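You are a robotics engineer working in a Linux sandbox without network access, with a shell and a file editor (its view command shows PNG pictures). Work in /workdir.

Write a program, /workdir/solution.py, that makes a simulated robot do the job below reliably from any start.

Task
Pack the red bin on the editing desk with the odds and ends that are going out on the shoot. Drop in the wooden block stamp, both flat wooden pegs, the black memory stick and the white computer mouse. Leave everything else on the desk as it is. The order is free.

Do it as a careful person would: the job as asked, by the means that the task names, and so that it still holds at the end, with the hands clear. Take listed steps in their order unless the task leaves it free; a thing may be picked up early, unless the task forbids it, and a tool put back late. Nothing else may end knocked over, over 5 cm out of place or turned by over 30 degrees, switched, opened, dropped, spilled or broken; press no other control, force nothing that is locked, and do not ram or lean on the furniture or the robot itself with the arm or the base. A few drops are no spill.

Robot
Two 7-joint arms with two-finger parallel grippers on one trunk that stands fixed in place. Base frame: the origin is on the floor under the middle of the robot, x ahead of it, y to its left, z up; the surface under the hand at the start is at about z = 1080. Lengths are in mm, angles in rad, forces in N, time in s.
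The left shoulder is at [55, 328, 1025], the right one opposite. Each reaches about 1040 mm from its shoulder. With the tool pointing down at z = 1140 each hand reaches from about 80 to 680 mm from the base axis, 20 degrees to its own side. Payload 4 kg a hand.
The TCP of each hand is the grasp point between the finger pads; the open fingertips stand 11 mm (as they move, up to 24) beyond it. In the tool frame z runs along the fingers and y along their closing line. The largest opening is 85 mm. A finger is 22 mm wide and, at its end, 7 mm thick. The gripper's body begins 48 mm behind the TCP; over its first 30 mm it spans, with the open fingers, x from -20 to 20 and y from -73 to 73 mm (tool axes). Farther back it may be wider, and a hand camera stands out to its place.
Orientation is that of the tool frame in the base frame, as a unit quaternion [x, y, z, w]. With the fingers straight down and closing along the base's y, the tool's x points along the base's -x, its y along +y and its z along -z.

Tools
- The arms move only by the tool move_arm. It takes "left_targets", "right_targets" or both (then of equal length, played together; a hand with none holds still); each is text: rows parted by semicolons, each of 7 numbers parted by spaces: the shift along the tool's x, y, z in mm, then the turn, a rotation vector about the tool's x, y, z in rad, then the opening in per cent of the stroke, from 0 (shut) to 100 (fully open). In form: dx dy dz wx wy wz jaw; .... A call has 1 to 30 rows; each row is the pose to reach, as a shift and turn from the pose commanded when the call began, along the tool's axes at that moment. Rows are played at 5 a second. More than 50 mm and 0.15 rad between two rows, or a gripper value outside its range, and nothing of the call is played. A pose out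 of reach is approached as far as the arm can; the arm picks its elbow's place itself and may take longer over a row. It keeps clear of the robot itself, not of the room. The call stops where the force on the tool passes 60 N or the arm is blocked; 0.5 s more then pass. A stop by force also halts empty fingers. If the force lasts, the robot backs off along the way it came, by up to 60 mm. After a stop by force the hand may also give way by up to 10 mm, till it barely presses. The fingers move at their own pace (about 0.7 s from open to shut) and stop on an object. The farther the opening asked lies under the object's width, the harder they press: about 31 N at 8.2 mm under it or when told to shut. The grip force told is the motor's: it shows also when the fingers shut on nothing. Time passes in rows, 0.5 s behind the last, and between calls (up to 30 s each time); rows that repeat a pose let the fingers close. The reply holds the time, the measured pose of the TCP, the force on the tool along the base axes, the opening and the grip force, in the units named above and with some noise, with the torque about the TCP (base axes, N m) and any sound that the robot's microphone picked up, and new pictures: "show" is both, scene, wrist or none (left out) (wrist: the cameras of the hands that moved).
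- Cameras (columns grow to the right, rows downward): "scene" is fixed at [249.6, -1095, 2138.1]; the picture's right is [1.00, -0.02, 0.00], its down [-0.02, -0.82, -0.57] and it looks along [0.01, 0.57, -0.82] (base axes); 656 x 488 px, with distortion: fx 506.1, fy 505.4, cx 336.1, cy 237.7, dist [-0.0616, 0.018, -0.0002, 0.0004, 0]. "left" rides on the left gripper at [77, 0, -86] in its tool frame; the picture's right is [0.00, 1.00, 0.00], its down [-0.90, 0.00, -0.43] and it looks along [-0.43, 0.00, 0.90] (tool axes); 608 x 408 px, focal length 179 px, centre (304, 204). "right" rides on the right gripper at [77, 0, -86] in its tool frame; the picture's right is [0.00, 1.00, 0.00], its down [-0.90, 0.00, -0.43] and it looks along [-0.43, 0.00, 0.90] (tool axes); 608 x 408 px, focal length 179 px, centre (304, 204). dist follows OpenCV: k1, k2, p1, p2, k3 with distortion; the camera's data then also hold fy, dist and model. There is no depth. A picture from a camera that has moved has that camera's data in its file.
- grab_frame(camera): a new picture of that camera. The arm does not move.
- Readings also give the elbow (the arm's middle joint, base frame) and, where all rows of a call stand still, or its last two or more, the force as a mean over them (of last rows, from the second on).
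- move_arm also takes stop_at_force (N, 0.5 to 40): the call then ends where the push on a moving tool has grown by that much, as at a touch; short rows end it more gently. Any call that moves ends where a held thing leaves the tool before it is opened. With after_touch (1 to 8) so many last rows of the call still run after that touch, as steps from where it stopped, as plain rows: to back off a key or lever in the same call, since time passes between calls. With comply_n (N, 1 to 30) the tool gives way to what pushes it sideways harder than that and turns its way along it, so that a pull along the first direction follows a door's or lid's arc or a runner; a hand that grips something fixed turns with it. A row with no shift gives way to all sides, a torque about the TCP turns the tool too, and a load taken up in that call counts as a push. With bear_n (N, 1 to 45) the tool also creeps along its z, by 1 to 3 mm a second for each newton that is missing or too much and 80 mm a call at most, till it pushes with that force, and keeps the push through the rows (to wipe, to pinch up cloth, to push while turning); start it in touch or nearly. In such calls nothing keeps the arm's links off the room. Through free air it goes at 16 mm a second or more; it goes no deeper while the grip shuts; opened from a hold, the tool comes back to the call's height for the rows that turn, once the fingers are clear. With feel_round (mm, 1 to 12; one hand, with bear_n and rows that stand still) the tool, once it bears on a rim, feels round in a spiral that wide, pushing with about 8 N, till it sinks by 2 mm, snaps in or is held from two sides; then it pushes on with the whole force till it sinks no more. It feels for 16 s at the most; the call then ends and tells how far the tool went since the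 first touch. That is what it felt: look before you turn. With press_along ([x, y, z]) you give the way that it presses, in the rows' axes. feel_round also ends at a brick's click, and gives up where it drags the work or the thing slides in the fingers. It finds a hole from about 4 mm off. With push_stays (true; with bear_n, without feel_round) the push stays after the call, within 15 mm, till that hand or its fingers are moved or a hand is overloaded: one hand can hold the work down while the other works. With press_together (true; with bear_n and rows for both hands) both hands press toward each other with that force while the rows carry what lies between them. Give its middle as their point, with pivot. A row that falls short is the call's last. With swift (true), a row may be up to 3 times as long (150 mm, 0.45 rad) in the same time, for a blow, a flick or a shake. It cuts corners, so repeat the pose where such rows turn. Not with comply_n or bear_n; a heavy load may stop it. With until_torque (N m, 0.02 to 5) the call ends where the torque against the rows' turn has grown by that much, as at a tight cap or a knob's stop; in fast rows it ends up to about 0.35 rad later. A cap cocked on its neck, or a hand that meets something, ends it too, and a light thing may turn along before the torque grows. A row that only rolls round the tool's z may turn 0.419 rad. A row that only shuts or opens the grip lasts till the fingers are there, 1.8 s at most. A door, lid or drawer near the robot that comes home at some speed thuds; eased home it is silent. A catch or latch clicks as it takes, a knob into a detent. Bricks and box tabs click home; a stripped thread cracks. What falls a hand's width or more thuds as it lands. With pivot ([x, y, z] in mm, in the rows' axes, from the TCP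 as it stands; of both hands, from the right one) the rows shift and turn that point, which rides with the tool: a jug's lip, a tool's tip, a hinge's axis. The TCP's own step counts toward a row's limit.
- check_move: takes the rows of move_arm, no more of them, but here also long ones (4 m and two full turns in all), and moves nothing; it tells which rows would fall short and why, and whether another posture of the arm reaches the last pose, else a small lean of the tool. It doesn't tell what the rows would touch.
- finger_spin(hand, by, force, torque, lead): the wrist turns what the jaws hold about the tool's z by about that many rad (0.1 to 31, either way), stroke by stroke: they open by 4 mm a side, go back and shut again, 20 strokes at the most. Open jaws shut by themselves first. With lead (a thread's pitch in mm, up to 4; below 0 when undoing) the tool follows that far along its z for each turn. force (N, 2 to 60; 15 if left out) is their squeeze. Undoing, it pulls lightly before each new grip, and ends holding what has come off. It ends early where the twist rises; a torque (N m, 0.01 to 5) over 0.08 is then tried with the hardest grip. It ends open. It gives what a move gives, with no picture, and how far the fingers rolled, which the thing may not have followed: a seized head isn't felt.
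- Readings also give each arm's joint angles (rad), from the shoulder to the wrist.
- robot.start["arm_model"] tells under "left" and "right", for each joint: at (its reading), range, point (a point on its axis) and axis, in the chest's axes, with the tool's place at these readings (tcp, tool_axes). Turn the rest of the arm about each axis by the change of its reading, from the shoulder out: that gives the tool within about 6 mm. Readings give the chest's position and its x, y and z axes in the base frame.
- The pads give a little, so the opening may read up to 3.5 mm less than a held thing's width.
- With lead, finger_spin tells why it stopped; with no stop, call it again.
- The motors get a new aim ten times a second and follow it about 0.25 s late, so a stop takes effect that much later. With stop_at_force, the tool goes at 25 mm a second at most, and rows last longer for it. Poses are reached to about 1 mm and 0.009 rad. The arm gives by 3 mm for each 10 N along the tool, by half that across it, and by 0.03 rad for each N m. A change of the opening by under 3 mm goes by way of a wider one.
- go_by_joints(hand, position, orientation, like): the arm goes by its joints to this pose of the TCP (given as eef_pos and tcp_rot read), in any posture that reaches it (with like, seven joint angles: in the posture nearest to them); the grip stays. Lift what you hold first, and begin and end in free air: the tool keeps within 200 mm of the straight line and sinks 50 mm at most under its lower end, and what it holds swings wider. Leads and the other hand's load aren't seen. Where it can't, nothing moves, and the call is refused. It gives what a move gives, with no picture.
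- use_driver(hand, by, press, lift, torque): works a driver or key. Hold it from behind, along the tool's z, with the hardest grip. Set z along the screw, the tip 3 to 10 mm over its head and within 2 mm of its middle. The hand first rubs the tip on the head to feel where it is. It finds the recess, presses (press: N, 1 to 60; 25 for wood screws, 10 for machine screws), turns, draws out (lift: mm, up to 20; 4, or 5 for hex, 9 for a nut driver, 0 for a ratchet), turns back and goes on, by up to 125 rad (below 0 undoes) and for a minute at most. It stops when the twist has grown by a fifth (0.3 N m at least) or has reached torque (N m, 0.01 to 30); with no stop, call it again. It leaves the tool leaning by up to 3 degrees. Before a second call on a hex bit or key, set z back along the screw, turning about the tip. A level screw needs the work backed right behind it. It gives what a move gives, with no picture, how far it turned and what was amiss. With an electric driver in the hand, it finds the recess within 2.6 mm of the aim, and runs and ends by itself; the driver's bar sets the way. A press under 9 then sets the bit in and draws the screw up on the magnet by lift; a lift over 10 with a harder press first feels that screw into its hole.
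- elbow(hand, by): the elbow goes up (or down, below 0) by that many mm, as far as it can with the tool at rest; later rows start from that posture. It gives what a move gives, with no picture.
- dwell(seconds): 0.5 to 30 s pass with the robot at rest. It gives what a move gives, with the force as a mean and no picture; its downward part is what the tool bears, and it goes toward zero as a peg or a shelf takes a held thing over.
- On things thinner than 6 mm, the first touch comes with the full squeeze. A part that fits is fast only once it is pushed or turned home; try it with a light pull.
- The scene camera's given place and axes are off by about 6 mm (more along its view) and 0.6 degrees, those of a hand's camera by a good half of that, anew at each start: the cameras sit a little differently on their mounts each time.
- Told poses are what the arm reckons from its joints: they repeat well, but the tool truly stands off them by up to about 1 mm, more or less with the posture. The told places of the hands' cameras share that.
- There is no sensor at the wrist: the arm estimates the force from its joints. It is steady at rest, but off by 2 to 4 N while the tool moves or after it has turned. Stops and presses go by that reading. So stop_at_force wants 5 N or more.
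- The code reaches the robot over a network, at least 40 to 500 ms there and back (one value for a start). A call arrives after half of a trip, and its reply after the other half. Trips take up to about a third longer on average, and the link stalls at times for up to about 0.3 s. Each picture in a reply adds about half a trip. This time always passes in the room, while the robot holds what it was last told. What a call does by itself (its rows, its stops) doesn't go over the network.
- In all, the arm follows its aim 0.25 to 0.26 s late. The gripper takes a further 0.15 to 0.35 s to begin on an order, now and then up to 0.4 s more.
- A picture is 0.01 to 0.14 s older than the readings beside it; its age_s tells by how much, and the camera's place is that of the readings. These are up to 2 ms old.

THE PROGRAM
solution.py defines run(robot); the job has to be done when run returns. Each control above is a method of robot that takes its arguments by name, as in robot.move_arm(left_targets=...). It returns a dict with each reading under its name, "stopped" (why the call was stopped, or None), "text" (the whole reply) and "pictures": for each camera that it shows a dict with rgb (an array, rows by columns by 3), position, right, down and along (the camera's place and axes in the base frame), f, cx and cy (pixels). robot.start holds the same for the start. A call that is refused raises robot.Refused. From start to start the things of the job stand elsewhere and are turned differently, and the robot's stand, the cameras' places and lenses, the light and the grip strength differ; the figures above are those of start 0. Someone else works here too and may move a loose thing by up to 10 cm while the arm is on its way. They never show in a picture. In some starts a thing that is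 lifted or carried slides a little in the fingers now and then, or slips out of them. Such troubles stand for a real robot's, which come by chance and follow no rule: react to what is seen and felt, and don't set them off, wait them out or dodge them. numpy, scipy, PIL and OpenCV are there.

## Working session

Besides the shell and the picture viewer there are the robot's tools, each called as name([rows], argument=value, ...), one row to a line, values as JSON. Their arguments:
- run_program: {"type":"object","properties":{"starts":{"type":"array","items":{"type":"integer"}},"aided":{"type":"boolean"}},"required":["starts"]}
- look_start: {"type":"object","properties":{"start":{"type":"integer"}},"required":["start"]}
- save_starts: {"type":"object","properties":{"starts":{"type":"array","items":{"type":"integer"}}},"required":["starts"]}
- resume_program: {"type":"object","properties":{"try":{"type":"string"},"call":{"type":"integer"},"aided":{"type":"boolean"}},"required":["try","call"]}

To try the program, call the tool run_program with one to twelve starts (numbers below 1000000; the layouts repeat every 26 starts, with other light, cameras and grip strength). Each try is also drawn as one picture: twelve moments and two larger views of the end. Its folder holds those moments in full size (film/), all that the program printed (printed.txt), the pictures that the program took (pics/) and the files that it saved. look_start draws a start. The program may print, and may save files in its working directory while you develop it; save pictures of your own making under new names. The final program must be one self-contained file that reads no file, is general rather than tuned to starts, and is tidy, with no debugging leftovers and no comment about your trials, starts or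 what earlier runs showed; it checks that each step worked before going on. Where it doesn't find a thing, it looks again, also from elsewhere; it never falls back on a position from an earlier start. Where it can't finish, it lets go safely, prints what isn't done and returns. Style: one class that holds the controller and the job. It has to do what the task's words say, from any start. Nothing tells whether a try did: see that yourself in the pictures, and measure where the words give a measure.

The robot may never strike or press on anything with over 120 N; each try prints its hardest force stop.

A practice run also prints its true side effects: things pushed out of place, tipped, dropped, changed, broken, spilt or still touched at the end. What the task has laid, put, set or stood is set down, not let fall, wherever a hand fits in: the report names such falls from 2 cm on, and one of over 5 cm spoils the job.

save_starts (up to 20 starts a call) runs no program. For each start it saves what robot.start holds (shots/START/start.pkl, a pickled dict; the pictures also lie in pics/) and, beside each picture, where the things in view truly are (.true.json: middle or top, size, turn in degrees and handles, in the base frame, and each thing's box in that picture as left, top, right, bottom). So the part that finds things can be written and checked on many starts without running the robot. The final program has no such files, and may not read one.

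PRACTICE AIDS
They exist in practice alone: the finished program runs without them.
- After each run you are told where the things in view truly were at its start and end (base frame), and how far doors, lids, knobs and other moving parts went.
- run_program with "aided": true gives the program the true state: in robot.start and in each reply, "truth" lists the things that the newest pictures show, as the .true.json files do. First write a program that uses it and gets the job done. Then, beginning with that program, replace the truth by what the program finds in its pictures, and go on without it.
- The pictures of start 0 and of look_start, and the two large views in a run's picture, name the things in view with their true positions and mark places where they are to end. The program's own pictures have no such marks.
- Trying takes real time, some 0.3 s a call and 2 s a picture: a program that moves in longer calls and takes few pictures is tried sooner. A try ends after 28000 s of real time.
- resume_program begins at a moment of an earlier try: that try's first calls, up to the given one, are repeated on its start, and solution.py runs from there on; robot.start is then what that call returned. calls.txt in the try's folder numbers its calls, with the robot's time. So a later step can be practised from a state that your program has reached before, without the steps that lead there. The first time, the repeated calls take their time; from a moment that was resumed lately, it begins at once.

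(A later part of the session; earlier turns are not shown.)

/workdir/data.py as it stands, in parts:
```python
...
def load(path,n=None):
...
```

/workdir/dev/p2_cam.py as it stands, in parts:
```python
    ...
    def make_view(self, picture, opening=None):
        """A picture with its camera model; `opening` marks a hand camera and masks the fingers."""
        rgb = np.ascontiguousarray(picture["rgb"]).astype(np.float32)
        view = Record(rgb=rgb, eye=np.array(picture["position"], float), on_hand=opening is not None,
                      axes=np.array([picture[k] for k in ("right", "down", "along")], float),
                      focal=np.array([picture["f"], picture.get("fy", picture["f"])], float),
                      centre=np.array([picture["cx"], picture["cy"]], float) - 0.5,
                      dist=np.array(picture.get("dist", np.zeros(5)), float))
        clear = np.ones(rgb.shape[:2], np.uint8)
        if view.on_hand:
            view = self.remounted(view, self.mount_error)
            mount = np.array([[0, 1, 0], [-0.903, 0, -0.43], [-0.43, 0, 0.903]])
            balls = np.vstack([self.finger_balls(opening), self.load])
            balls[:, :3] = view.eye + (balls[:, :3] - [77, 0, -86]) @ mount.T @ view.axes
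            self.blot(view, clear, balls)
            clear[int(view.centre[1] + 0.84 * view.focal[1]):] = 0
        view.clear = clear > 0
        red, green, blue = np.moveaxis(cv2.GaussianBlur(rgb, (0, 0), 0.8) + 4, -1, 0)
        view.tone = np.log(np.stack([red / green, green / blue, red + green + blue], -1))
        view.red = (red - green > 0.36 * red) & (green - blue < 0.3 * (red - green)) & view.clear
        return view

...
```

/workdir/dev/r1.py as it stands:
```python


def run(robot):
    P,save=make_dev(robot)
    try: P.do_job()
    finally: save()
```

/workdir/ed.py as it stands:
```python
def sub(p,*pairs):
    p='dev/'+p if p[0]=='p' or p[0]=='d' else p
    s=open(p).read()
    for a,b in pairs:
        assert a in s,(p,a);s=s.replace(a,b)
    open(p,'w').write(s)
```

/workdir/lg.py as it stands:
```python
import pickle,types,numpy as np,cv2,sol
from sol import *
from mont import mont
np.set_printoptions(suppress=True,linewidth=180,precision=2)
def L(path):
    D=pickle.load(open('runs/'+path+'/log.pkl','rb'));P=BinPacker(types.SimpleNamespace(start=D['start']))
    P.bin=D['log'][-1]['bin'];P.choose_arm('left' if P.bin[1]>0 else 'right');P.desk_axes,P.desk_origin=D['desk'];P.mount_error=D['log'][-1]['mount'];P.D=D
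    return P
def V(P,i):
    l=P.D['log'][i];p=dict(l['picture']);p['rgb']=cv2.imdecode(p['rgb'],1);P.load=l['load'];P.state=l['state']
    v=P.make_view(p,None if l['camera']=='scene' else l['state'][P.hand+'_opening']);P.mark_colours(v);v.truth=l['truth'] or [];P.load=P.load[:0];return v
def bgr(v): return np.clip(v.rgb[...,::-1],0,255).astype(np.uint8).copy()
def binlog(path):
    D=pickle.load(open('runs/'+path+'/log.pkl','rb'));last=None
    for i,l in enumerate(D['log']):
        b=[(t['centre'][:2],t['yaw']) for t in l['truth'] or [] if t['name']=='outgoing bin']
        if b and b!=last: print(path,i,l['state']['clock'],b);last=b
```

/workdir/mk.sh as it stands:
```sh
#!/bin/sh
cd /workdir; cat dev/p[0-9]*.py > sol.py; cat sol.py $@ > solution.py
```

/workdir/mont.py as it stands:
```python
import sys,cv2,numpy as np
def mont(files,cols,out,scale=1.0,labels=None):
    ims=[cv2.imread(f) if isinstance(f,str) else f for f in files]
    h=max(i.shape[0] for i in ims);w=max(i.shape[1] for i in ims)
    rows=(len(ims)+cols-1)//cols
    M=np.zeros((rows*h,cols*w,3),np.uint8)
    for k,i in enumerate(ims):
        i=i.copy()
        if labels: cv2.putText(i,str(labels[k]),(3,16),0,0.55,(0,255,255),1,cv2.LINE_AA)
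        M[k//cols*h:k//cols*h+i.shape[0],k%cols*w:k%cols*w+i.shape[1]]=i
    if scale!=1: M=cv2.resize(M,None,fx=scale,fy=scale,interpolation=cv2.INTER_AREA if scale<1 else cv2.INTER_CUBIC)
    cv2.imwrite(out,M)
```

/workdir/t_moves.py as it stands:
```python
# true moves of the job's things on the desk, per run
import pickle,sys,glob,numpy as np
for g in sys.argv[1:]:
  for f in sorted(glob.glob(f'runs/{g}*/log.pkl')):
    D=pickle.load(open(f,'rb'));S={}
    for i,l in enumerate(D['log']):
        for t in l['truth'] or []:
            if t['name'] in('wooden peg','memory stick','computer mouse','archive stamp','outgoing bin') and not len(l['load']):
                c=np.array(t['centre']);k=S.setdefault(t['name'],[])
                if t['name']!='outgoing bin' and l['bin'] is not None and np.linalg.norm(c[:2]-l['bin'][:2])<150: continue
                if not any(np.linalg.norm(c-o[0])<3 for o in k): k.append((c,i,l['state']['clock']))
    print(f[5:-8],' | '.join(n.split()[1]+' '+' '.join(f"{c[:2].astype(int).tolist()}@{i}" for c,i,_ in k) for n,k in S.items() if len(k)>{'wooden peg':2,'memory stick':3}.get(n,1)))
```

run_program(starts=[1001,1002,1003,1004,1005,1006,1007,1008], aided=true)

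```text
start 1001: the program ran to its end; ended at 435 s after 171 calls; force stops 0; side effects: none; picture: runs/020_start1001/film.png
truly, at the start (base frame, mm): archive stamp middle [160.0, 711.0, 1119.0], turned -68.0 degrees; outgoing bin middle [437.0, 406.0, 1150.0], turned 138.0 degrees; wooden peg middle [222.0, 495.0, 1083.0], turned 38.0 degrees; wooden peg middle [547.0, 106.0, 1083.0], turned -39.0 degrees; memory stick middle [280.0, 774.0, 1084.0], turned 94.0 degrees; computer mouse middle [708.0, 147.0, 1096.0], turned -30.0 degrees; wooden peg jaw middle [542.0, 110.0, 1090.0], turned to -0.0 degrees (shut 0.0, open 10.0); mouse mat middle [772.0, 133.0, 1081.0], turned -53.0 degrees; desk top middle [734.0, 455.0, 1057.0], slid to -0.0 (shut -140.0, open 60.0); memory stick middle [804.0, 452.0, 1084.0], turned -35.0 degrees; memory stick middle [870.0, 411.0, 1084.0], turned -55.0 degrees; charging lead small plug middle [972.0, 214.0, 1083.0], turned -111.0 degrees; chair left armrest middle [465.0, -35.0, 889.0], turned to -0.0 degrees (shut -18.0, open 18.0); standing desk up key middle [834.0, -222.0, 1027.0], slid to -0.0 (shut 0.0, open 2.0); mobile phone middle [904.0, -34.0, 1084.0], turned -49.0 degrees; charging lead wide plug middle [913.0, 407.0, 1084.0], turned 168.0 degrees
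truly, at the end (base frame, mm): archive stamp middle [429.0, 315.0, 1123.0], turned -117.0 degrees; outgoing bin middle [437.0, 406.0, 1150.0], turned 138.0 degrees; wooden peg middle [526.0, 395.0, 1087.0], turned 99.0 degrees; wooden peg middle [472.0, 397.0, 1087.0], turned 66.0 degrees; memory stick middle [344.0, 399.0, 1088.0], turned 2.0 degrees; computer mouse middle [427.0, 496.0, 1097.0], turned 74.0 degrees; wooden peg jaw middle [470.0, 391.0, 1093.0], turned to -0.0 degrees (shut 0.0, open 10.0); wooden peg jaw middle [527.0, 389.0, 1093.0], turned to -0.0 degrees (shut 0.0, open 10.0); standing desk up key middle [834.0, -222.0, 1027.0], slid to -0.0 (shut 0.0, open 2.0); standing desk down key middle [851.0, -240.0, 1027.0], slid to -0.0 (shut 0.0, open 2.0); chair left armrest middle [465.0, -35.0, 889.0], turned to -0.0 degrees (shut -18.0, open 18.0); standing desk first memory key middle [868.0, -258.0, 1027.0], slid to -0.0 (shut 0.0, open 2.0); standing desk second memory key middle [885.0, -276.0, 1027.0], slid to -0.0 (shut 0.0, open 2.0); chair right armrest middle [772.0, -526.0, 889.0], turned to -0.0 degrees (shut -18.0, open 18.0); chair seat middle [569.0, -313.0, 707.0], turned to 0.0 degrees (shut 0.0, open 360.0); cue sheet page middle [650.0, 699.0, 1272.0], its own corners [[516.0, 677.0, 1254.0], [642.0, 563.0, 1257.0], [785.0, 722.0, 1275.0], [658.0, 835.0, 1275.0]], 100% lying open
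truly, parts that move: wooden peg jaw turns from 0 (shut) to 10 (open) degrees: -0 at the start, -0 to -0 on the way, -0 at the end; desk top slides from -140 (shut) to 60 (open) mm: -0 at the start, -0.3 to -0 on the way, -0.3 at the end; chair left armrest turns from -18 (shut) to 18 (open) degrees: -0 at the start, -0 to -0 on the way, -0 at the end; standing desk up key slides from 0 (shut) to 2 (open) mm: -0 at the start, -0 to -0 on the way, -0 at the end; standing desk down key slides from 0 (shut) to 2 (open) mm: -0 at the start, -0 to -0 on the way, -0 at the end; standing desk first memory key slides from 0 (shut) to 2 (open) mm: -0 at the start, -0 to -0 on the way, -0 at the end; standing desk second memory key slides from 0 (shut) to 2 (open) mm: -0 at the start, -0 to -0 on the way, -0 at the end; chair right armrest turns from -18 (shut) to 18 (open) degrees: -0 at the start, -0 to -0 on the way, -0 at the end
53 search desk
259 close peg2@[223. 495.]/35 0.94 False 0.0
343 examine peg2@[283. 527.]/144 0.52
348 examine peg2@[221. 458.]/144 0.52
351 examine peg2@[179. 503.]/122 0.52
357 examine peg2@[125. 735.]/138 0.52
367 search desk
All five things are in the bin.
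pics 40

start 1002: the program ran to its end; ended at 339 s after 129 calls; force stops 0; side effects: none; picture: runs/020_start1002/film.png
truly, at the start (base frame, mm): archive stamp middle [660.0, -153.0, 1119.0], turned 138.0 degrees; outgoing bin middle [382.0, -495.0, 1150.0], turned -135.0 degrees; wooden peg middle [609.0, -161.0, 1083.0], turned 140.0 degrees; wooden peg middle [248.0, -675.0, 1083.0], turned -13.0 degrees; memory stick middle [716.0, -384.0, 1084.0], turned -37.0 degrees; computer mouse middle [111.0, -743.0, 1096.0], turned -120.0 degrees; wooden peg jaw middle [614.0, -165.0, 1090.0], turned to -0.0 degrees (shut 0.0, open 10.0); earbud middle [772.0, -247.0, 1085.0], turned -67.0 degrees; keyboard right key middle [695.0, 21.0, 1091.0], slid to -0.0 (shut 0.0, open 2.0); keyboard page down key middle [739.0, -23.0, 1091.0], slid to -0.0 (shut 0.0, open 2.0); keyboard page up key middle [753.0, -37.0, 1091.0], slid to -0.0 (shut 0.0, open 2.0); keyboard up key middle [724.0, 21.0, 1091.0], slid to -0.0 (shut 0.0, open 2.0); keyboard down key middle [710.0, 35.0, 1091.0], slid to -0.0 (shut 0.0, open 2.0); keyboard end key middle [753.0, -8.0, 1091.0], slid to -0.0 (shut 0.0, open 2.0); keyboard home key middle [768.0, -23.0, 1091.0], slid to -0.0 (shut 0.0, open 2.0); mixer channel nine pan knob middle [490.0, 429.0, 810.0], turned to -0.0 degrees (shut -135.0, open 135.0)
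truly, at the end (base frame, mm): archive stamp middle [496.0, -509.0, 1123.0], turned 108.0 degrees; outgoing bin middle [382.0, -495.0, 1150.0], turned -135.0 degrees; wooden peg middle [297.0, -493.0, 1087.0], turned 94.0 degrees; wooden peg middle [394.0, -582.0, 1087.0], turned 5.0 degrees; memory stick middle [430.0, -523.0, 1088.0], turned -21.0 degrees; computer mouse middle [382.0, -412.0, 1097.0], turned -12.0 degrees; wooden peg jaw middle [297.0, -499.0, 1093.0], turned to -0.0 degrees (shut 0.0, open 10.0); wooden peg jaw middle [387.0, -583.0, 1093.0], turned to -0.0 degrees (shut 0.0, open 10.0); mixer channel eight pan knob middle [471.0, 449.0, 810.0], turned to -0.0 degrees (shut -135.0, open 135.0); mixer channel nine pan knob middle [490.0, 429.0, 810.0], turned to -0.0 degrees (shut -135.0, open 135.0); mixer channel eight fader middle [413.0, 391.0, 782.0], slid to 30.0 (shut 0.0, open 60.0); mixer channel seven pan knob middle [451.0, 468.0, 810.0], turned to -0.0 degrees (shut -135.0, open 135.0); mixer channel ten pan knob middle [509.0, 410.0, 810.0], turned to -0.0 degrees (shut -135.0, open 135.0); mixer channel ten fader middle [452.0, 352.0, 782.0], slid to 30.0 (shut 0.0, open 60.0); mixer channel six pan knob middle [432.0, 487.0, 810.0], turned to -0.0 degrees (shut -135.0, open 135.0); mixer channel eight bass knob middle [494.0, 472.0, 820.0], turned to -0.0 degrees (shut -135.0, open 135.0)
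truly, parts that move: wooden peg jaw turns from 0 (shut) to 10 (open) degrees: -0 at the start, -0 to -0 on the way, -0 at the end; keyboard right key slides from 0 (shut) to 2 (open) mm: -0 at the start, -0 to -0 on the way, -0 at the end; keyboard page down key slides from 0 (shut) to 2 (open) mm: -0 at the start, -0 to -0 on the way, -0 at the end; keyboard page up key slides from 0 (shut) to 2 (open) mm: -0 at the start, -0 to -0 on the way, -0 at the end; keyboard up key slides from 0 (shut) to 2 (open) mm: -0 at the start, -0 to -0 on the way, -0 at the end; keyboard down key slides from 0 (shut) to 2 (open) mm: -0 at the start, -0 to -0 on the way, -0 at the end; keyboard end key slides from 0 (shut) to 2 (open) mm: -0 at the start, -0 to -0 on the way, -0 at the end; keyboard home key slides from 0 (shut) to 2 (open) mm: -0 at the start, -0 to -0 on the way, -0 at the end
All five things are in the bin.
pics 26

start 1003: the program ran to its end; ended at 393 s after 130 calls; force stops 0; side effects: none; picture: runs/020_start1003/film.png
truly, at the start (base frame, mm): archive stamp middle [645.0, -338.0, 1119.0], turned -57.0 degrees; outgoing bin middle [368.0, -541.0, 1150.0], turned 45.0 degrees; wooden peg middle [549.0, -170.0, 1083.0], turned 60.0 degrees; memory stick middle [704.0, -132.0, 1084.0], turned -126.0 degrees; computer mouse middle [111.0, -743.0, 1096.0], turned -120.0 degrees; wooden peg jaw middle [545.0, -176.0, 1090.0], turned to -0.0 degrees (shut 0.0, open 10.0); earbud middle [772.0, -247.0, 1085.0], turned -67.0 degrees; travel mug middle [780.0, -457.0, 1165.0], turned -135.0 degrees; travel mug lid middle [780.0, -457.0, 1262.0], turned -135.0 degrees; mixer channel eight pan knob middle [471.0, 449.0, 810.0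], turned to -0.0 degrees (shut -135.0, open 135.0); mixer channel nine pan knob middle [490.0, 429.0, 810.0], turned to -0.0 degrees (shut -135.0, open 135.0); mixer channel eight fader middle [413.0, 391.0, 782.0], slid to 30.0 (shut 0.0, open 60.0); mixer channel seven pan knob middle [451.0, 468.0, 810.0], turned to -0.0 degrees (shut -135.0, open 135.0); mixer channel ten pan knob middle [509.0, 410.0, 810.0], turned to -0.0 degrees (shut -135.0, open 135.0); mixer channel ten fader middle [452.0, 352.0, 782.0], slid to 30.0 (shut 0.0, open 60.0); mixer channel six pan knob middle [432.0, 487.0, 810.0], turned to -0.0 degrees (shut -135.0, open 135.0)
truly, at the end (base frame, mm): archive stamp middle [477.0, -549.0, 1123.0], turned -64.0 degrees; outgoing bin middle [368.0, -541.0, 1150.0], turned 45.0 degrees; wooden peg middle [278.0, -538.0, 1087.0], turned -6.0 degrees; wooden peg middle [329.0, -632.0, 1087.0], turned -83.0 degrees; memory stick middle [382.0, -651.0, 1088.0], turned 91.0 degrees; computer mouse middle [368.0, -460.0, 1097.0], turned -21.0 degrees; wooden peg jaw middle [271.0, -538.0, 1093.0], turned to -0.0 degrees (shut 0.0, open 10.0); wooden peg jaw middle [328.0, -625.0, 1093.0], turned to -0.0 degrees (shut 0.0, open 10.0); mixer channel eight pan knob middle [471.0, 449.0, 810.0], turned to -0.0 degrees (shut -135.0, open 135.0); mixer channel nine pan knob middle [490.0, 429.0, 810.0], turned to -0.0 degrees (shut -135.0, open 135.0); mixer channel eight fader middle [413.0, 391.0, 782.0], slid to 30.0 (shut 0.0, open 60.0); mixer channel seven pan knob middle [451.0, 468.0, 810.0], turned to -0.0 degrees (shut -135.0, open 135.0); mixer channel ten pan knob middle [509.0, 410.0, 810.0], turned to -0.0 degrees (shut -135.0, open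 135.0); mixer channel ten fader middle [452.0, 352.0, 782.0], slid to 30.0 (shut 0.0, open 60.0); mixer channel six pan knob middle [432.0, 487.0, 810.0], turned to -0.0 degrees (shut -135.0, open 135.0); mixer channel eight bass knob middle [494.0, 472.0, 820.0], turned to -0.0 degrees (shut -135.0, open 135.0)
truly, parts that move: wooden peg jaw turns from 0 (shut) to 10 (open) degrees: -0 at the start, -0 to -0 on the way, -0 at the end; mixer channel eight pan knob turns from -135 (shut) to 135 (open) degrees: -0 at the start, -0 to -0 on the way, -0 at the end; mixer channel nine pan knob turns from -135 (shut) to 135 (open) degrees: -0 at the start, -0 to -0 on the way, -0 at the end; mixer channel eight fader slides from 0 (shut) to 60 (open) mm: 30 at the start, 30 to 30 on the way, 30 at the end; mixer channel seven pan knob turns from -135 (shut) to 135 (open) degrees: -0 at the start, -0 to -0 on the way, -0 at the end; mixer channel ten pan knob turns from -135 (shut) to 135 (open) degrees: -0 at the start, -0 to -0 on the way, -0 at the end; mixer channel ten fader slides from 0 (shut) to 60 (open) mm: 30 at the start, 30 to 30 on the way, 30 at the end; mixer channel six pan knob turns from -135 (shut) to 135 (open) degrees: -0 at the start, -0 to -0 on the way, -0 at the end
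All five things are in the bin.
pics 26

start 1004: the program ran to its end; ended at 355 s after 133 calls; force stops 0; side effects: none; picture: runs/020_start1004/film.png
truly, at the start (base frame, mm): archive stamp middle [76.0, 723.0, 1119.0], turned 146.0 degrees; outgoing bin middle [488.0, 453.0, 1150.0], turned 125.0 degrees; wooden peg middle [590.0, 238.0, 1083.0], turned 96.0 degrees; memory stick middle [332.0, 840.0, 1084.0], turned 95.0 degrees; computer mouse middle [708.0, 147.0, 1096.0], turned -30.0 degrees; wooden peg jaw middle [591.0, 232.0, 1090.0], turned to -0.0 degrees (shut 0.0, open 10.0); chair left armrest middle [465.0, -35.0, 889.0], turned to -0.0 degrees (shut -18.0, open 18.0); chair right armrest middle [772.0, -526.0, 889.0], turned to -0.0 degrees (shut -18.0, open 18.0); wooden peg jaw middle [144.0, 609.0, 1090.0], turned to -0.0 degrees (shut 0.0, open 10.0); desk top middle [734.0, 455.0, 1057.0], slid to -0.0 (shut -140.0, open 60.0); chair seat middle [569.0, -313.0, 707.0], turned to 0.0 degrees (shut 0.0, open 360.0); mouse mat middle [772.0, 133.0, 1081.0], turned -53.0 degrees
truly, at the end (base frame, mm): archive stamp middle [402.0, 467.0, 1123.0], turned 77.0 degrees; outgoing bin middle [488.0, 453.0, 1150.0], turned 125.0 degrees; wooden peg middle [481.0, 358.0, 1087.0], turned 75.0 degrees; wooden peg middle [506.0, 544.0, 1087.0], turned 166.0 degrees; memory stick middle [537.0, 365.0, 1088.0], turned -58.0 degrees; computer mouse middle [578.0, 441.0, 1097.0], turned -14.0 degrees; wooden peg jaw middle [479.0, 351.0, 1093.0], turned to -0.0 degrees (shut 0.0, open 10.0); wooden peg jaw middle [513.0, 542.0, 1093.0], turned to -0.0 degrees (shut 0.0, open 10.0); cue sheet page middle [650.0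, 699.0, 1272.0], its own corners [[516.0, 677.0, 1254.0], [642.0, 563.0, 1257.0], [785.0, 722.0, 1275.0], [658.0, 835.0, 1275.0]], 100% lying open; chair left armrest middle [465.0, -35.0, 889.0], turned to -0.0 degrees (shut -18.0, open 18.0); travel mug lid middle [422.0, 816.0, 1262.0], turned -45.0 degrees; chair right armrest middle [772.0, -526.0, 889.0], turned to -0.0 degrees (shut -18.0, open 18.0); travel mug middle [422.0, 816.0, 1165.0], turned -45.0 degrees; desk top middle [734.0, 455.0, 1057.0], slid to -0.3 (shut -140.0, open 60.0); chair seat middle [569.0, -313.0, 707.0], turned to 0.0 degrees (shut 0.0, open 360.0)
truly, parts that move: wooden peg jaw turns from 0 (shut) to 10 (open) degrees: -0 at the start, -0 to -0 on the way, -0 at the end; chair left armrest turns from -18 (shut) to 18 (open) degrees: -0 at the start, -0 to -0 on the way, -0 at the end; chair right armrest turns from -18 (shut) to 18 (open) degrees: -0 at the start, -0 to -0 on the way, -0 at the end; wooden peg jaw turns from 0 (shut) to 10 (open) degrees: -0 at the start, -0 to -0 on the way, -0 at the end; desk top slides from -140 (shut) to 60 (open) mm: -0 at the start, -0.3 to -0 on the way, -0.3 at the end; chair seat turns from 0 (shut) to 360 (open) degrees: 0 at the start, 0 to 0 on the way, 0 at the end; wooden peg jaw turns from 0 (shut) to 10 (open) degrees: -0 at the start, -0 to -0 on the way, -0 at the end; keyboard page up key slides from 0 (shut) to 2 (open) mm: -0 at the start, -0 to -0 on the way, -0 at the end
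234 bin strayed
246 aim peg2@[589. 236.]/96 0.86 False gap 21
All five things are in the bin.
pics 28

start 1005: the program ran to its end; ended at 354 s after 127 calls; force stops 0; side effects: none; picture: runs/020_start1005/film.png
truly, at the start (base frame, mm): archive stamp middle [663.0, -348.0, 1119.0], turned 168.0 degrees; outgoing bin middle [447.0, -506.0, 1150.0], turned -124.0 degrees; wooden peg middle [629.0, -182.0, 1083.0], turned -175.0 degrees; wooden peg middle [320.0, -733.0, 1083.0], turned 3.0 degrees; memory stick middle [638.0, -101.0, 1084.0], turned 128.0 degrees; computer mouse middle [111.0, -743.0, 1096.0], turned -120.0 degrees; wooden peg jaw middle [313.0, -733.0, 1090.0], turned to -0.0 degrees (shut 0.0, open 10.0); mouse mat middle [97.0, -807.0, 1081.0], turned -143.0 degrees; desk top middle [420.0, -769.0, 1057.0], slid to -0.0 (shut -140.0, open 60.0); memory stick middle [417.0, -839.0, 1084.0], turned -125.0 degrees; memory stick middle [376.0, -905.0, 1084.0], turned -145.0 degrees; charging lead small plug middle [179.0, -1008.0, 1083.0], turned 159.0 degrees; mixer channel eight pan knob middle [471.0, 449.0, 810.0], turned to -0.0 degrees (shut -135.0, open 135.0); mixer channel eight fader middle [413.0, 391.0, 782.0], slid to 30.0 (shut 0.0, open 60.0); mixer channel seven pan knob middle [451.0, 468.0, 810.0], turned to -0.0 degrees (shut -135.0, open 135.0); mixer channel ten pan knob middle [509.0, 410.0, 810.0], turned to -0.0 degrees (shut -135.0, open 135.0)
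truly, at the end (base frame, mm): archive stamp middle [552.0, -476.0, 1123.0], turned -168.0 degrees; outgoing bin middle [447.0, -506.0, 1150.0], turned -124.0 degrees; wooden peg middle [475.0, -592.0, 1087.0], turned -158.0 degrees; memory stick middle [479.0, -528.0, 1088.0], turned -175.0 degrees; computer mouse middle [425.0, -433.0, 1097.0], turned -7.0 degrees; wooden peg jaw middle [346.0, -524.0, 1093.0], turned to -0.0 degrees (shut 0.0, open 10.0); wooden peg jaw middle [481.0, -590.0, 1093.0], turned to -0.0 degrees (shut 0.0, open 10.0); mixer channel eight pan knob middle [471.0, 449.0, 810.0], turned to -0.0 degrees (shut -135.0, open 135.0); mixer channel nine pan knob middle [490.0, 429.0, 810.0], turned to -0.0 degrees (shut -135.0, open 135.0); mixer channel eight fader middle [413.0, 391.0, 782.0], slid to 30.0 (shut 0.0, open 60.0); mixer channel seven pan knob middle [451.0, 468.0, 810.0], turned to -0.0 degrees (shut -135.0, open 135.0); mixer channel ten pan knob middle [509.0, 410.0, 810.0], turned to -0.0 degrees (shut -135.0, open 135.0); mixer channel ten fader middle [452.0, 352.0, 782.0], slid to 30.0 (shut 0.0, open 60.0); mixer channel six pan knob middle [432.0, 487.0, 810.0], turned to -0.0 degrees (shut -135.0, open 135.0); mixer channel eight bass knob middle [494.0, 472.0, 820.0], turned to -0.0 degrees (shut -135.0, open 135.0); mixer channel nine fader middle [412.0, 351.0, 773.0], slid to -0.0 (shut 0.0, open 60.0)
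truly, parts that move: wooden peg jaw turns from 0 (shut) to 10 (open) degrees: -0 at the start, -0 to -0 on the way, -0 at the end; desk top slides from -140 (shut) to 60 (open) mm: -0 at the start, -0.3 to -0 on the way, -0.3 at the end; mixer channel eight pan knob turns from -135 (shut) to 135 (open) degrees: -0 at the start, -0 to -0 on the way, -0 at the end; mixer channel eight fader slides from 0 (shut) to 60 (open) mm: 30 at the start, 30 to 30 on the way, 30 at the end; mixer channel seven pan knob turns from -135 (shut) to 135 (open) degrees: -0 at the start, -0 to -0 on the way, -0 at the end; mixer channel ten pan knob turns from -135 (shut) to 135 (open) degrees: -0 at the start, -0 to -0 on the way, -0 at the end; mixer channel ten fader slides from 0 (shut) to 60 (open) mm: 30 at the start, 30 to 30 on the way, 30 at the end; mixer channel six pan knob turns from -135 (shut) to 135 (open) degrees: -0 at the start, -0 to -0 on the way, -0 at the end
All five things are in the bin.
pics 26

start 1006: the program ran to its end; ended at 329 s after 128 calls; force stops 0; side effects: none; picture: runs/020_start1006/film.png
truly, at the start (base frame, mm): archive stamp middle [607.0, -367.0, 1119.0], turned 102.0 degrees; outgoing bin middle [421.0, -501.0, 1150.0], turned 43.0 degrees; wooden peg middle [656.0, -62.0, 1083.0], turned 38.0 degrees; wooden peg middle [197.0, -624.0, 1083.0], turned -177.0 degrees; memory stick middle [668.0, -244.0, 1084.0], turned -127.0 degrees; computer mouse middle [111.0, -743.0, 1096.0], turned -120.0 degrees; wooden peg jaw middle [203.0, -623.0, 1090.0], turned to -0.0 degrees (shut 0.0, open 10.0); mouse mat middle [97.0, -807.0, 1081.0], turned -143.0 degrees; desk top middle [420.0, -769.0, 1057.0],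 slid to -0.0 (shut -140.0, open 60.0); memory stick middle [417.0, -839.0, 1084.0], turned -125.0 degrees; memory stick middle [376.0, -905.0, 1084.0], turned -145.0 degrees; mixer channel eight pan knob middle [471.0, 449.0, 810.0], turned to -0.0 degrees (shut -135.0, open 135.0); mixer channel eight fader middle [413.0, 391.0, 782.0], slid to 30.0 (shut 0.0, open 60.0); mixer channel seven pan knob middle [451.0, 468.0, 810.0], turned to -0.0 degrees (shut -135.0, open 135.0); mixer channel ten fader middle [452.0, 352.0, 782.0], slid to 30.0 (shut 0.0, open 60.0); charging lead wide plug middle [371.0, -948.0, 1084.0], turned 78.0 degrees
truly, at the end (base frame, mm): archive stamp middle [522.0, -549.0, 1123.0], turned 58.0 degrees; outgoing bin middle [421.0, -501.0, 1150.0], turned 43.0 degrees; wooden peg middle [422.0, -601.0, 1087.0], turned -64.0 degrees; memory stick middle [445.0, -531.0, 1088.0], turned -175.0 degrees; computer mouse middle [416.0, -418.0, 1097.0], turned -24.0 degrees; wooden peg jaw middle [345.0, -503.0, 1093.0], turned to -0.0 degrees (shut 0.0, open 10.0); wooden peg jaw middle [419.0, -595.0, 1093.0], turned to -0.0 degrees (shut 0.0, open 10.0); mixer channel eight pan knob middle [471.0, 449.0, 810.0], turned to -0.0 degrees (shut -135.0, open 135.0); mixer channel nine pan knob middle [490.0, 429.0, 810.0], turned to -0.0 degrees (shut -135.0, open 135.0); mixer channel eight fader middle [413.0, 391.0, 782.0], slid to 30.0 (shut 0.0, open 60.0); mixer channel seven pan knob middle [451.0, 468.0, 810.0], turned to -0.0 degrees (shut -135.0, open 135.0); mixer channel ten pan knob middle [509.0, 410.0, 810.0], turned to -0.0 degrees (shut -135.0, open 135.0); mixer channel ten fader middle [452.0, 352.0, 782.0], slid to 30.0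 (shut 0.0, open 60.0); mixer channel six pan knob middle [432.0, 487.0, 810.0], turned to -0.0 degrees (shut -135.0, open 135.0); mixer channel eight bass knob middle [494.0, 472.0, 820.0], turned to -0.0 degrees (shut -135.0, open 135.0); mixer channel nine fader middle [412.0, 351.0, 773.0], slid to -0.0 (shut 0.0, open 60.0)
truly, parts that move: wooden peg jaw turns from 0 (shut) to 10 (open) degrees: -0 at the start, -0 to -0 on the way, -0 at the end; desk top slides from -140 (shut) to 60 (open) mm: -0 at the start, -0.2 to -0 on the way, -0.2 at the end; mixer channel eight pan knob turns from -135 (shut) to 135 (open) degrees: -0 at the start, -0 to -0 on the way, -0 at the end; mixer channel eight fader slides from 0 (shut) to 60 (open) mm: 30 at the start, 30 to 30 on the way, 30 at the end; mixer channel seven pan knob turns from -135 (shut) to 135 (open) degrees: -0 at the start, -0 to -0 on the way, -0 at the end; mixer channel ten fader slides from 0 (shut) to 60 (open) mm: 30 at the start, 30 to 30 on the way, 30 at the end; mixer channel six pan knob turns from -135 (shut) to 135 (open) degrees: -0 at the start, -0 to -0 on the way, -0 at the end; mixer channel eight bass knob turns from -135 (shut) to 135 (open) degrees: -0 at the start, -0 to -0 on the way, -0 at the end
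All five things are in the bin.
pics 26

start 1007: the program ran to its end; ended at 334 s after 127 calls; force stops 0; side effects: none; picture: runs/020_start1007/film.png
truly, at the start (base frame, mm): archive stamp middle [680.0, -173.0, 1119.0], turned 16.0 degrees; outgoing bin middle [448.0, -485.0, 1150.0], turned -137.0 degrees; wooden peg middle [512.0, -212.0, 1083.0], turned 164.0 degrees; memory stick middle [578.0, -176.0, 1084.0], turned -38.0 degrees; computer mouse middle [111.0, -743.0, 1096.0], turned -120.0 degrees; wooden peg jaw middle [518.0, -214.0, 1090.0], turned to -0.0 degrees (shut 0.0, open 10.0); desk top middle [420.0, -769.0, 1057.0], slid to -0.0 (shut -140.0, open 60.0); cue sheet page middle [663.0, -685.0, 1272.0], its own corners [[642.0, -552.0, 1255.0], [528.0, -678.0, 1258.0], [686.0, -820.0, 1275.0], [800.0, -694.0, 1275.0]], 100% lying open; travel mug lid middle [780.0, -457.0, 1262.0], turned -135.0 degrees; mixer channel eight pan knob middle [471.0, 449.0, 810.0], turned to -0.0 degrees (shut -135.0, open 135.0); mixer channel nine pan knob middle [490.0, 429.0, 810.0], turned to -0.0 degrees (shut -135.0, open 135.0); mixer channel eight fader middle [413.0, 391.0, 782.0], slid to 30.0 (shut 0.0, open 60.0); mixer channel seven pan knob middle [451.0, 468.0, 810.0], turned to -0.0 degrees (shut -135.0, open 135.0); mixer channel ten pan knob middle [509.0, 410.0, 810.0], turned to -0.0 degrees (shut -135.0, open 135.0); mixer channel ten fader middle [452.0, 352.0, 782.0], slid to 30.0 (shut 0.0, open 60.0); mixer channel six pan knob middle [432.0, 487.0, 810.0], turned to -0.0 degrees (shut -135.0, open 135.0)
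truly, at the end (base frame, mm): archive stamp middle [563.0, -490.0, 1123.0], turned -8.0 degrees; outgoing bin middle [448.0, -485.0, 1150.0], turned -137.0 degrees; wooden peg middle [436.0, -574.0, 1087.0], turned -166.0 degrees; memory stick middle [370.0, -487.0, 1088.0], turned -5.0 degrees; computer mouse middle [449.0, -399.0, 1097.0], turned -19.0 degrees; wooden peg jaw middle [467.0, -513.0, 1093.0], turned to -0.0 degrees (shut 0.0, open 10.0); wooden peg jaw middle [443.0, -573.0, 1093.0], turned to -0.0 degrees (shut 0.0, open 10.0); mixer channel eight pan knob middle [471.0, 449.0, 810.0], turned to -0.0 degrees (shut -135.0, open 135.0); mixer channel nine pan knob middle [490.0, 429.0, 810.0], turned to -0.0 degrees (shut -135.0, open 135.0); mixer channel eight fader middle [413.0, 391.0, 782.0], slid to 30.0 (shut 0.0, open 60.0); mixer channel seven pan knob middle [451.0, 468.0, 810.0], turned to -0.0 degrees (shut -135.0, open 135.0); mixer channel ten pan knob middle [509.0, 410.0, 810.0], turned to -0.0 degrees (shut -135.0, open 135.0); mixer channel ten fader middle [452.0, 352.0, 782.0], slid to 30.0 (shut 0.0, open 60.0); mixer channel six pan knob middle [432.0, 487.0, 810.0], turned to -0.0 degrees (shut -135.0, open 135.0); mixer channel eight bass knob middle [494.0, 472.0, 820.0], turned to -0.0 degrees (shut -135.0, open 135.0); mixer channel nine fader middle [412.0, 351.0, 773.0], slid to -0.0 (shut 0.0, open 60.0)
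truly, parts that move: wooden peg jaw turns from 0 (shut) to 10 (open) degrees: -0 at the start, -0 to -0 on the way, -0 at the end; desk top slides from -140 (shut) to 60 (open) mm: -0 at the start, -0.3 to -0 on the way, -0.3 at the end; mixer channel eight pan knob turns from -135 (shut) to 135 (open) degrees: -0 at the start, -0 to -0 on the way, -0 at the end; mixer channel nine pan knob turns from -135 (shut) to 135 (open) degrees: -0 at the start, -0 to -0 on the way, -0 at the end; mixer channel eight fader slides from 0 (shut) to 60 (open) mm: 30 at the start, 30 to 30 on the way, 30 at the end; mixer channel seven pan knob turns from -135 (shut) to 135 (open) degrees: -0 at the start, -0 to -0 on the way, -0 at the end; mixer channel ten pan knob turns from -135 (shut) to 135 (open) degrees: -0 at the start, -0 to -0 on the way, -0 at the end; mixer channel ten fader slides from 0 (shut) to 60 (open) mm: 30 at the start, 30 to 30 on the way, 30 at the end
All five things are in the bin.
pics 26

start 1008: the program ran to its end; ended at 359 s after 127 calls; force stops 0; side effects: none; picture: runs/020_start1008/film.png
truly, at the start (base frame, mm): archive stamp middle [520.0, -230.0, 1119.0], turned 168.0 degrees; outgoing bin middle [371.0, -468.0, 1150.0], turned -132.0 degrees; memory stick middle [574.0, -168.0, 1084.0], turned 36.0 degrees; computer mouse middle [111.0, -743.0, 1096.0], turned -120.0 degrees; wooden peg jaw middle [713.0, -290.0, 1090.0], turned to -0.0 degrees (shut 0.0, open 10.0); earbud middle [772.0, -247.0, 1085.0], turned -67.0 degrees; mixer channel twelve bass knob middle [572.0, 394.0, 820.0], turned to -0.0 degrees (shut -135.0, open 135.0); mixer channel eleven bass knob middle [552.0, 414.0, 820.0],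 turned to -0.0 degrees (shut -135.0, open 135.0); mixer channel twelve mid knob middle [595.0, 417.0, 830.0], turned to -0.0 degrees (shut -135.0, open 135.0); mixer channel eleven mid knob middle [575.0, 437.0, 830.0], turned to -0.0 degrees (shut -135.0, open 135.0); mixer channel twelve pan knob middle [548.0, 371.0, 810.0], turned to -0.0 degrees (shut -135.0, open 135.0); mixer channel eleven pan knob middle [529.0, 390.0, 810.0], turned to -0.0 degrees (shut -135.0, open 135.0); mixer channel ten bass knob middle [533.0, 433.0, 820.0], turned to -0.0 degrees (shut -135.0, open 135.0); keyboard right key middle [695.0, 21.0, 1091.0], slid to -0.0 (shut 0.0, open 2.0); keyboard page down key middle [739.0, -23.0, 1091.0], slid to -0.0 (shut 0.0, open 2.0); mixer channel ten mid knob middle [556.0, 456.0, 830.0], turned to -0.0 degrees (shut -135.0, open 135.0)
truly, at the end (base frame, mm): archive stamp middle [363.0, -562.0, 1123.0], turned 170.0 degrees; outgoing bin middle [371.0, -468.0, 1150.0], turned -132.0 degrees; memory stick middle [457.0, -449.0, 1088.0], turned -11.0 degrees; computer mouse middle [290.0, -463.0, 1097.0], turned -42.0 degrees; wooden peg jaw middle [362.0, -368.0, 1093.0], turned to -0.0 degrees (shut 0.0, open 10.0); wooden peg jaw middle [447.0, -499.0, 1093.0], turned to -0.0 degrees (shut 0.0, open 10.0); mixer channel twelve bass knob middle [572.0, 394.0, 820.0], turned to -0.0 degrees (shut -135.0, open 135.0); mixer channel eleven bass knob middle [552.0, 414.0, 820.0], turned to -0.0 degrees (shut -135.0, open 135.0); mixer channel twelve mid knob middle [595.0, 417.0, 830.0], turned to -0.0 degrees (shut -135.0, open 135.0); mixer channel eleven mid knob middle [575.0, 437.0, 830.0], turned to -0.0 degrees (shut -135.0,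 open 135.0); mixer channel twelve pan knob middle [548.0, 371.0, 810.0], turned to -0.0 degrees (shut -135.0, open 135.0); mixer channel eleven pan knob middle [529.0, 390.0, 810.0], turned to -0.0 degrees (shut -135.0, open 135.0); mixer channel ten bass knob middle [533.0, 433.0, 820.0], turned to -0.0 degrees (shut -135.0, open 135.0); mixer channel ten mid knob middle [556.0, 456.0, 830.0], turned to -0.0 degrees (shut -135.0, open 135.0); mixer channel ten pan knob middle [509.0, 410.0, 810.0], turned to -0.0 degrees (shut -135.0, open 135.0); mixer channel twelve treble knob middle [618.0, 441.0, 841.0], turned to -0.0 degrees (shut -135.0, open 135.0)
truly, parts that move: wooden peg jaw turns from 0 (shut) to 10 (open) degrees: -0 at the start, -0 to -0 on the way, -0 at the end; mixer channel twelve bass knob turns from -135 (shut) to 135 (open) degrees: -0 at the start, -0 to -0 on the way, -0 at the end; mixer channel eleven bass knob turns from -135 (shut) to 135 (open) degrees: -0 at the start, -0 to -0 on the way, -0 at the end; mixer channel twelve mid knob turns from -135 (shut) to 135 (open) degrees: -0 at the start, -0 to -0 on the way, -0 at the end; mixer channel eleven mid knob turns from -135 (shut) to 135 (open) degrees: -0 at the start, -0 to -0 on the way, -0 at the end; mixer channel twelve pan knob turns from -135 (shut) to 135 (open) degrees: -0 at the start, -0 to -0 on the way, -0 at the end; mixer channel eleven pan knob turns from -135 (shut) to 135 (open) degrees: -0 at the start, -0 to -0 on the way, -0 at the end; mixer channel ten bass knob turns from -135 (shut) to 135 (open) degrees: -0 at the start, -0 to -0 on the way, -0 at the end
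All five things are in the bin.
pics 26
```

```bash
cd /workdir && export OMP_NUM_THREADS=1; ls runs/020_start1001; grep "seen\|search\|close" runs/020_start1001/trace.txt | sed 's/mouse5[^ ]* *[^ ]* [0-9.]* //; s/stamp0[^/]*[^ ]* [0-9.]*//; s/stick3[^/]*[^ ]* [0-9.]*//g' | cut -c1-200; python t_moves.py 020 | cut -c1-200;  python t_x.py 020_start1001 2 547,106,141 2 3 | cut -c1-200; grep -B3 -A6 "bin strayed" runs/020_start1004/trace.txt | cut -c1-110
```

```text
calls.txt
film
film.png
log.pkl
pics
printed.txt
solution.py
trace.txt
53 seen  peg2@[221. 494.]/36 0.91  peg2@[239. 439.]/120 0.54 | 
53 search desk
68 seen peg2@[221. 495.]/39 0.95  peg2@[223. 454.]/139 0.70 peg2@[125. 735.]/138 0.62 peg2@[179. 503.]/122 0.54 | 
87 seen   | peg2@[221. 495.]/39 0.95 peg2@[223. 454.]/139 0.70 peg2@[179. 503.]/122 0.54 peg2@[125. 735.]/138 0.52
95 close  True 30.8
139 seen  | peg2@[221. 495.]/39 0.95 peg2@[223. 454.]/139 0.70 peg2@[179. 503.]/122 0.54 peg2@[125. 735.]/138 0.52
150 close  True 18.0
192 seen | peg2@[221. 495.]/39 0.95 peg2@[223. 454.]/139 0.70 peg2@[179. 503.]/122 0.54 peg2@[125. 735.]/138 0.52
204 close True 59.2
249 seen peg2@[223. 495.]/35 0.94 peg2@[234. 440.]/123 0.53 | peg2@[223. 454.]/139 0.70 peg2@[179. 503.]/122 0.52 peg2@[125. 735.]/138 0.52
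259 close peg2@[223. 495.]/35 0.94 False 0.0
268 seen peg2@[244. 561.]/35 0.96 peg2@[281. 525.]/133 0.53 | peg2@[223. 454.]/139 0.52 peg2@[179. 503.]/122 0.52 peg2@[125. 735.]/138 0.52
274 seen peg2@[244. 560.]/33 0.96 | peg2@[281. 525.]/133 0.53 peg2@[223. 454.]/139 0.52 peg2@[179. 503.]/122 0.52 peg2@[125. 735.]/138 0.52
278 seen peg2@[244. 561.]/34 0.96 peg2@[283. 527.]/144 0.55 | peg2@[223. 454.]/139 0.52 peg2@[179. 503.]/122 0.52 peg2@[125. 735.]/138 0.52
281 seen peg2@[243. 561.]/34 0.96 peg2@[221. 458.]/144 0.52 | peg2@[283. 527.]/144 0.55 peg2@[179. 503.]/122 0.52 peg2@[125. 735.]/138 0.52
287 seen peg2@[244. 561.]/34 0.93 | peg2@[283. 527.]/144 0.55 peg2@[221. 458.]/144 0.52 peg2@[179. 503.]/122 0.52 peg2@[125. 735.]/138 0.52
290 seen peg2@[243. 561.]/36 0.92 | peg2@[283. 527.]/144 0.52 peg2@[221. 458.]/144 0.52 peg2@[179. 503.]/122 0.52 peg2@[125. 735.]/138 0.52
296 seen peg2@[243. 561.]/34 0.95 | peg2@[283. 527.]/144 0.52 peg2@[221. 458.]/144 0.52 peg2@[179. 503.]/122 0.52 peg2@[125. 735.]/138 0.52
306 close peg2@[243. 561.]/34 0.95 True 9.9
348 seen  | peg2@[221. 458.]/144 0.52 peg2@[179. 503.]/122 0.52 peg2@[125. 735.]/138 0.52
351 seen  | peg2@[179. 503.]/122 0.52 peg2@[125. 735.]/138 0.52
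357 seen  | peg2@[125. 735.]/138 0.52
367 seen  | 
367 search desk
376 seen  | 
380 seen peg2@[546. 104.]/144 0.75 | 
390 seen peg2@[548. 105.]/139 0.87 | 
401 close peg2@[548. 105.]/139 0.87 True 9.9
020_start1001 peg [222, 495]@0 [547, 106]@0 [244, 561]@22
020_start1002 
020_start1003 
020_start1004 
020_start1005 
020_start1006 
020_start1007 
020_start1008 
2 408 0.25 [-0.02  0.26  0.87  0.39] 0.53 0.88 [-0.02  0.14  0.54  0.39] [0.   0.33 0.94 0.34] [0.36 0.57 5.96] 387.0
3 386 0.72 [0.54 0.91 0.76 1.  ] 1.0 0.62 [0.14 0.68 0.5  0.9 ] [0.95 1.   0.77 0.99] [0.37 0.57 5.91] 370.0
221 grip peg2@[589. 236.]/96 0.86 o40 [0.76 0.02 0.07 0.04 1.8  0.17] gap 21 cost 0.4
234 travel [ 587.48  236.46 1195.56   -0.07   -0.05   -1.44] gap 28 True miss [0.72 0.44 0.26 0.   0.   0.  ] 
pic 20
234 bin strayed
242 travel [ 381.79  422.13 1300.      0.1    -0.34    0.28] gap 27 True miss [0.11 0.13 0.4  0.   0.   0.  ] 
244 elbow [-11.  31.   1.] -> [-2.  6. -0.] 2.2s None [-0.513, -0.11, -0.178, 1.189, -0.042, 1.717, 0.04]
pic 21
246 bin [487.81 452.47   0.61] by 0.3
246 aim peg2@[589. 236.]/96 0.86 False gap 21
246 grip peg2@[589. 236.]/96 0.86 o40 [ 0.98 -0.08  0.16  0.03  9.77  0.47] gap 21 cost -1.2
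```

View /workdir/v/a.png

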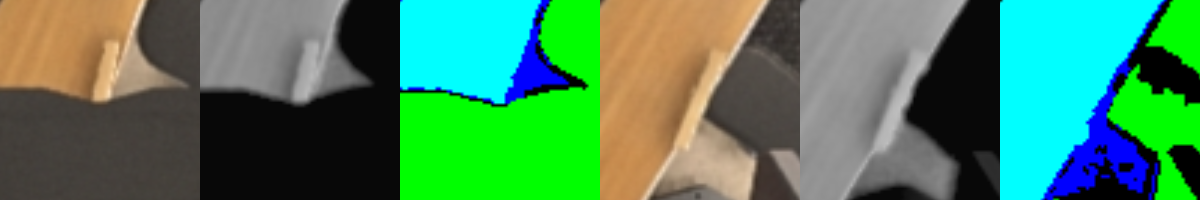

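```bash
cd /workdir && export OMP_NUM_THREADS=1 && cat > t_mask.py <<'E'
from lg import *
import sys
P=L(sys.argv[1]);ims=[]
for i in map(int,sys.argv[2:]):
    v=V(P,i);a=bgr(v);e=v.clear^ndimage.binary_erosion(v.clear);a[e]=(0,255,0);ims.append(a[150:])
cv2.imwrite('v/a.png',np.hstack(ims))
E
python t_mask.py 020_start1001 2 14
```

```text
(no output)
```

View /workdir/v/a.png

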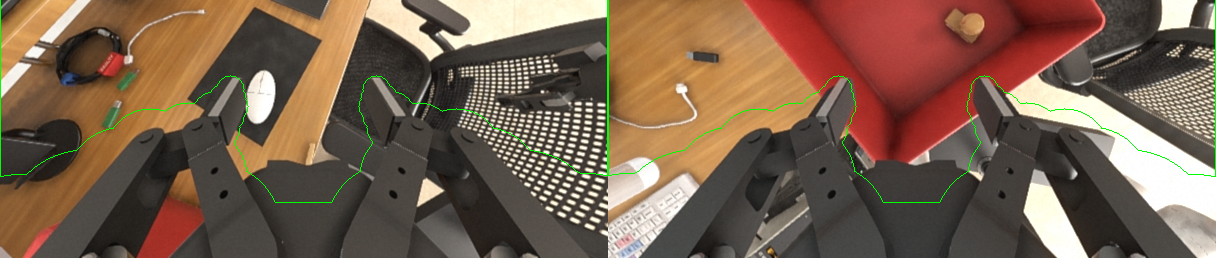

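```bash
cd /workdir && export OMP_NUM_THREADS=1 && python - <<'E'
from lg import *
import glob,os
o=[]
for p in sorted(glob.glob('runs/0[12][04-9]*/log.pkl'))[6:]:
    D=pickle.load(open(p,'rb'));G=[l['picture'] for l in D['log'] if l['camera']!='scene' and not len(l['load'])]
    S=np.array([cv2.imdecode(g['rgb'],1).astype(np.float32)[:,int(g['cx'])-12:int(g['cx'])+12].mean((1,2)) for g in G]);sd=np.percentile(S,90,axis=0)-np.percentile(S,10,axis=0);g=G[0]
    r=np.flatnonzero(sd>0.6*np.median(sd[200:280])).max();o.append(round((r-g['cy'])/g['f'],2))
print(sorted(o),g['f'],g['cy'])
E
python - <<'E'
from ed import sub
sub('p2_cam.py',("0.84 * view.focal[1]","0.53 * view.focal[1]"))
E
./mk.sh dev/d3.py dev/r1.py; B=1 python t_surv.py 020 017 | cut -c1-200
```

```text
[np.float64(0.6), np.float64(0.61), np.float64(0.61), np.float64(0.63), np.float64(0.63), np.float64(0.63), np.float64(0.64), np.float64(0.64), np.float64(0.64), np.float64(0.65), np.float64(0.68), np.float64(0.69), np.float64(0.69), np.float64(0.69), np.float64(0.69), np.float64(0.69), np.float64(0.7), np.float64(0.7), np.float64(0.7), np.float64(0.72), np.float64(0.72), np.float64(0.72), np.float64(0.73), np.float64(0.73), np.float64(0.73), np.float64(0.74), np.float64(0.74), np.float64(0.74), np.float64(0.75), np.float64(0.75), np.float64(0.75), np.float64(0.78), np.float64(0.78), np.float64(0.79), np.float64(0.8), np.float64(0.84)] 178.9 204.0
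017_start13 7s  MISS2@[294.   3.] false peg0.55@[-158.    5.] stamp0.54@[300. 464.] | bin 2 1 - 222 4 - 1 1 1 - 1 3
017_start65 7s  0:0.78@[-412.  133.] 2:0.76@[-211.   31.] 2:0.54@[295.   4.] false peg0.54@[-161.    4.] | bin - 2 204 2 193 3 1 - - - - 497 3
017_start76 6s  false  | bin - 2 3 197 1 170 0
020_start1001 6s  0:0.80@[-412.  136.] 2:0.60@[293.   2.] false peg0.54@[-161.    5.] | bin 3 2 - - 1 1 1 1 1 0 1 1 1 1 2 509 - 1 1
020_start1002 7s  false  | bin - 3 - 5 1
020_start1003 7s  false peg0.52@[-524.  446.] stamp0.52@[207. 458.] | bin - - - - 1
020_start1004 7s  false stamp0.58@[339. 465.] | bin 512 - - 2 578
020_start1005 7s  false  | bin - 1 5 3 5
020_start1006 7s  false  | bin - 2 2 - -
020_start1007 7s  2:0.72@[438.  25.] false stamp0.54@[289. 471.] | bin - 2 5 - -
020_start1008 7s  false  | bin 1 - 3 - -
```

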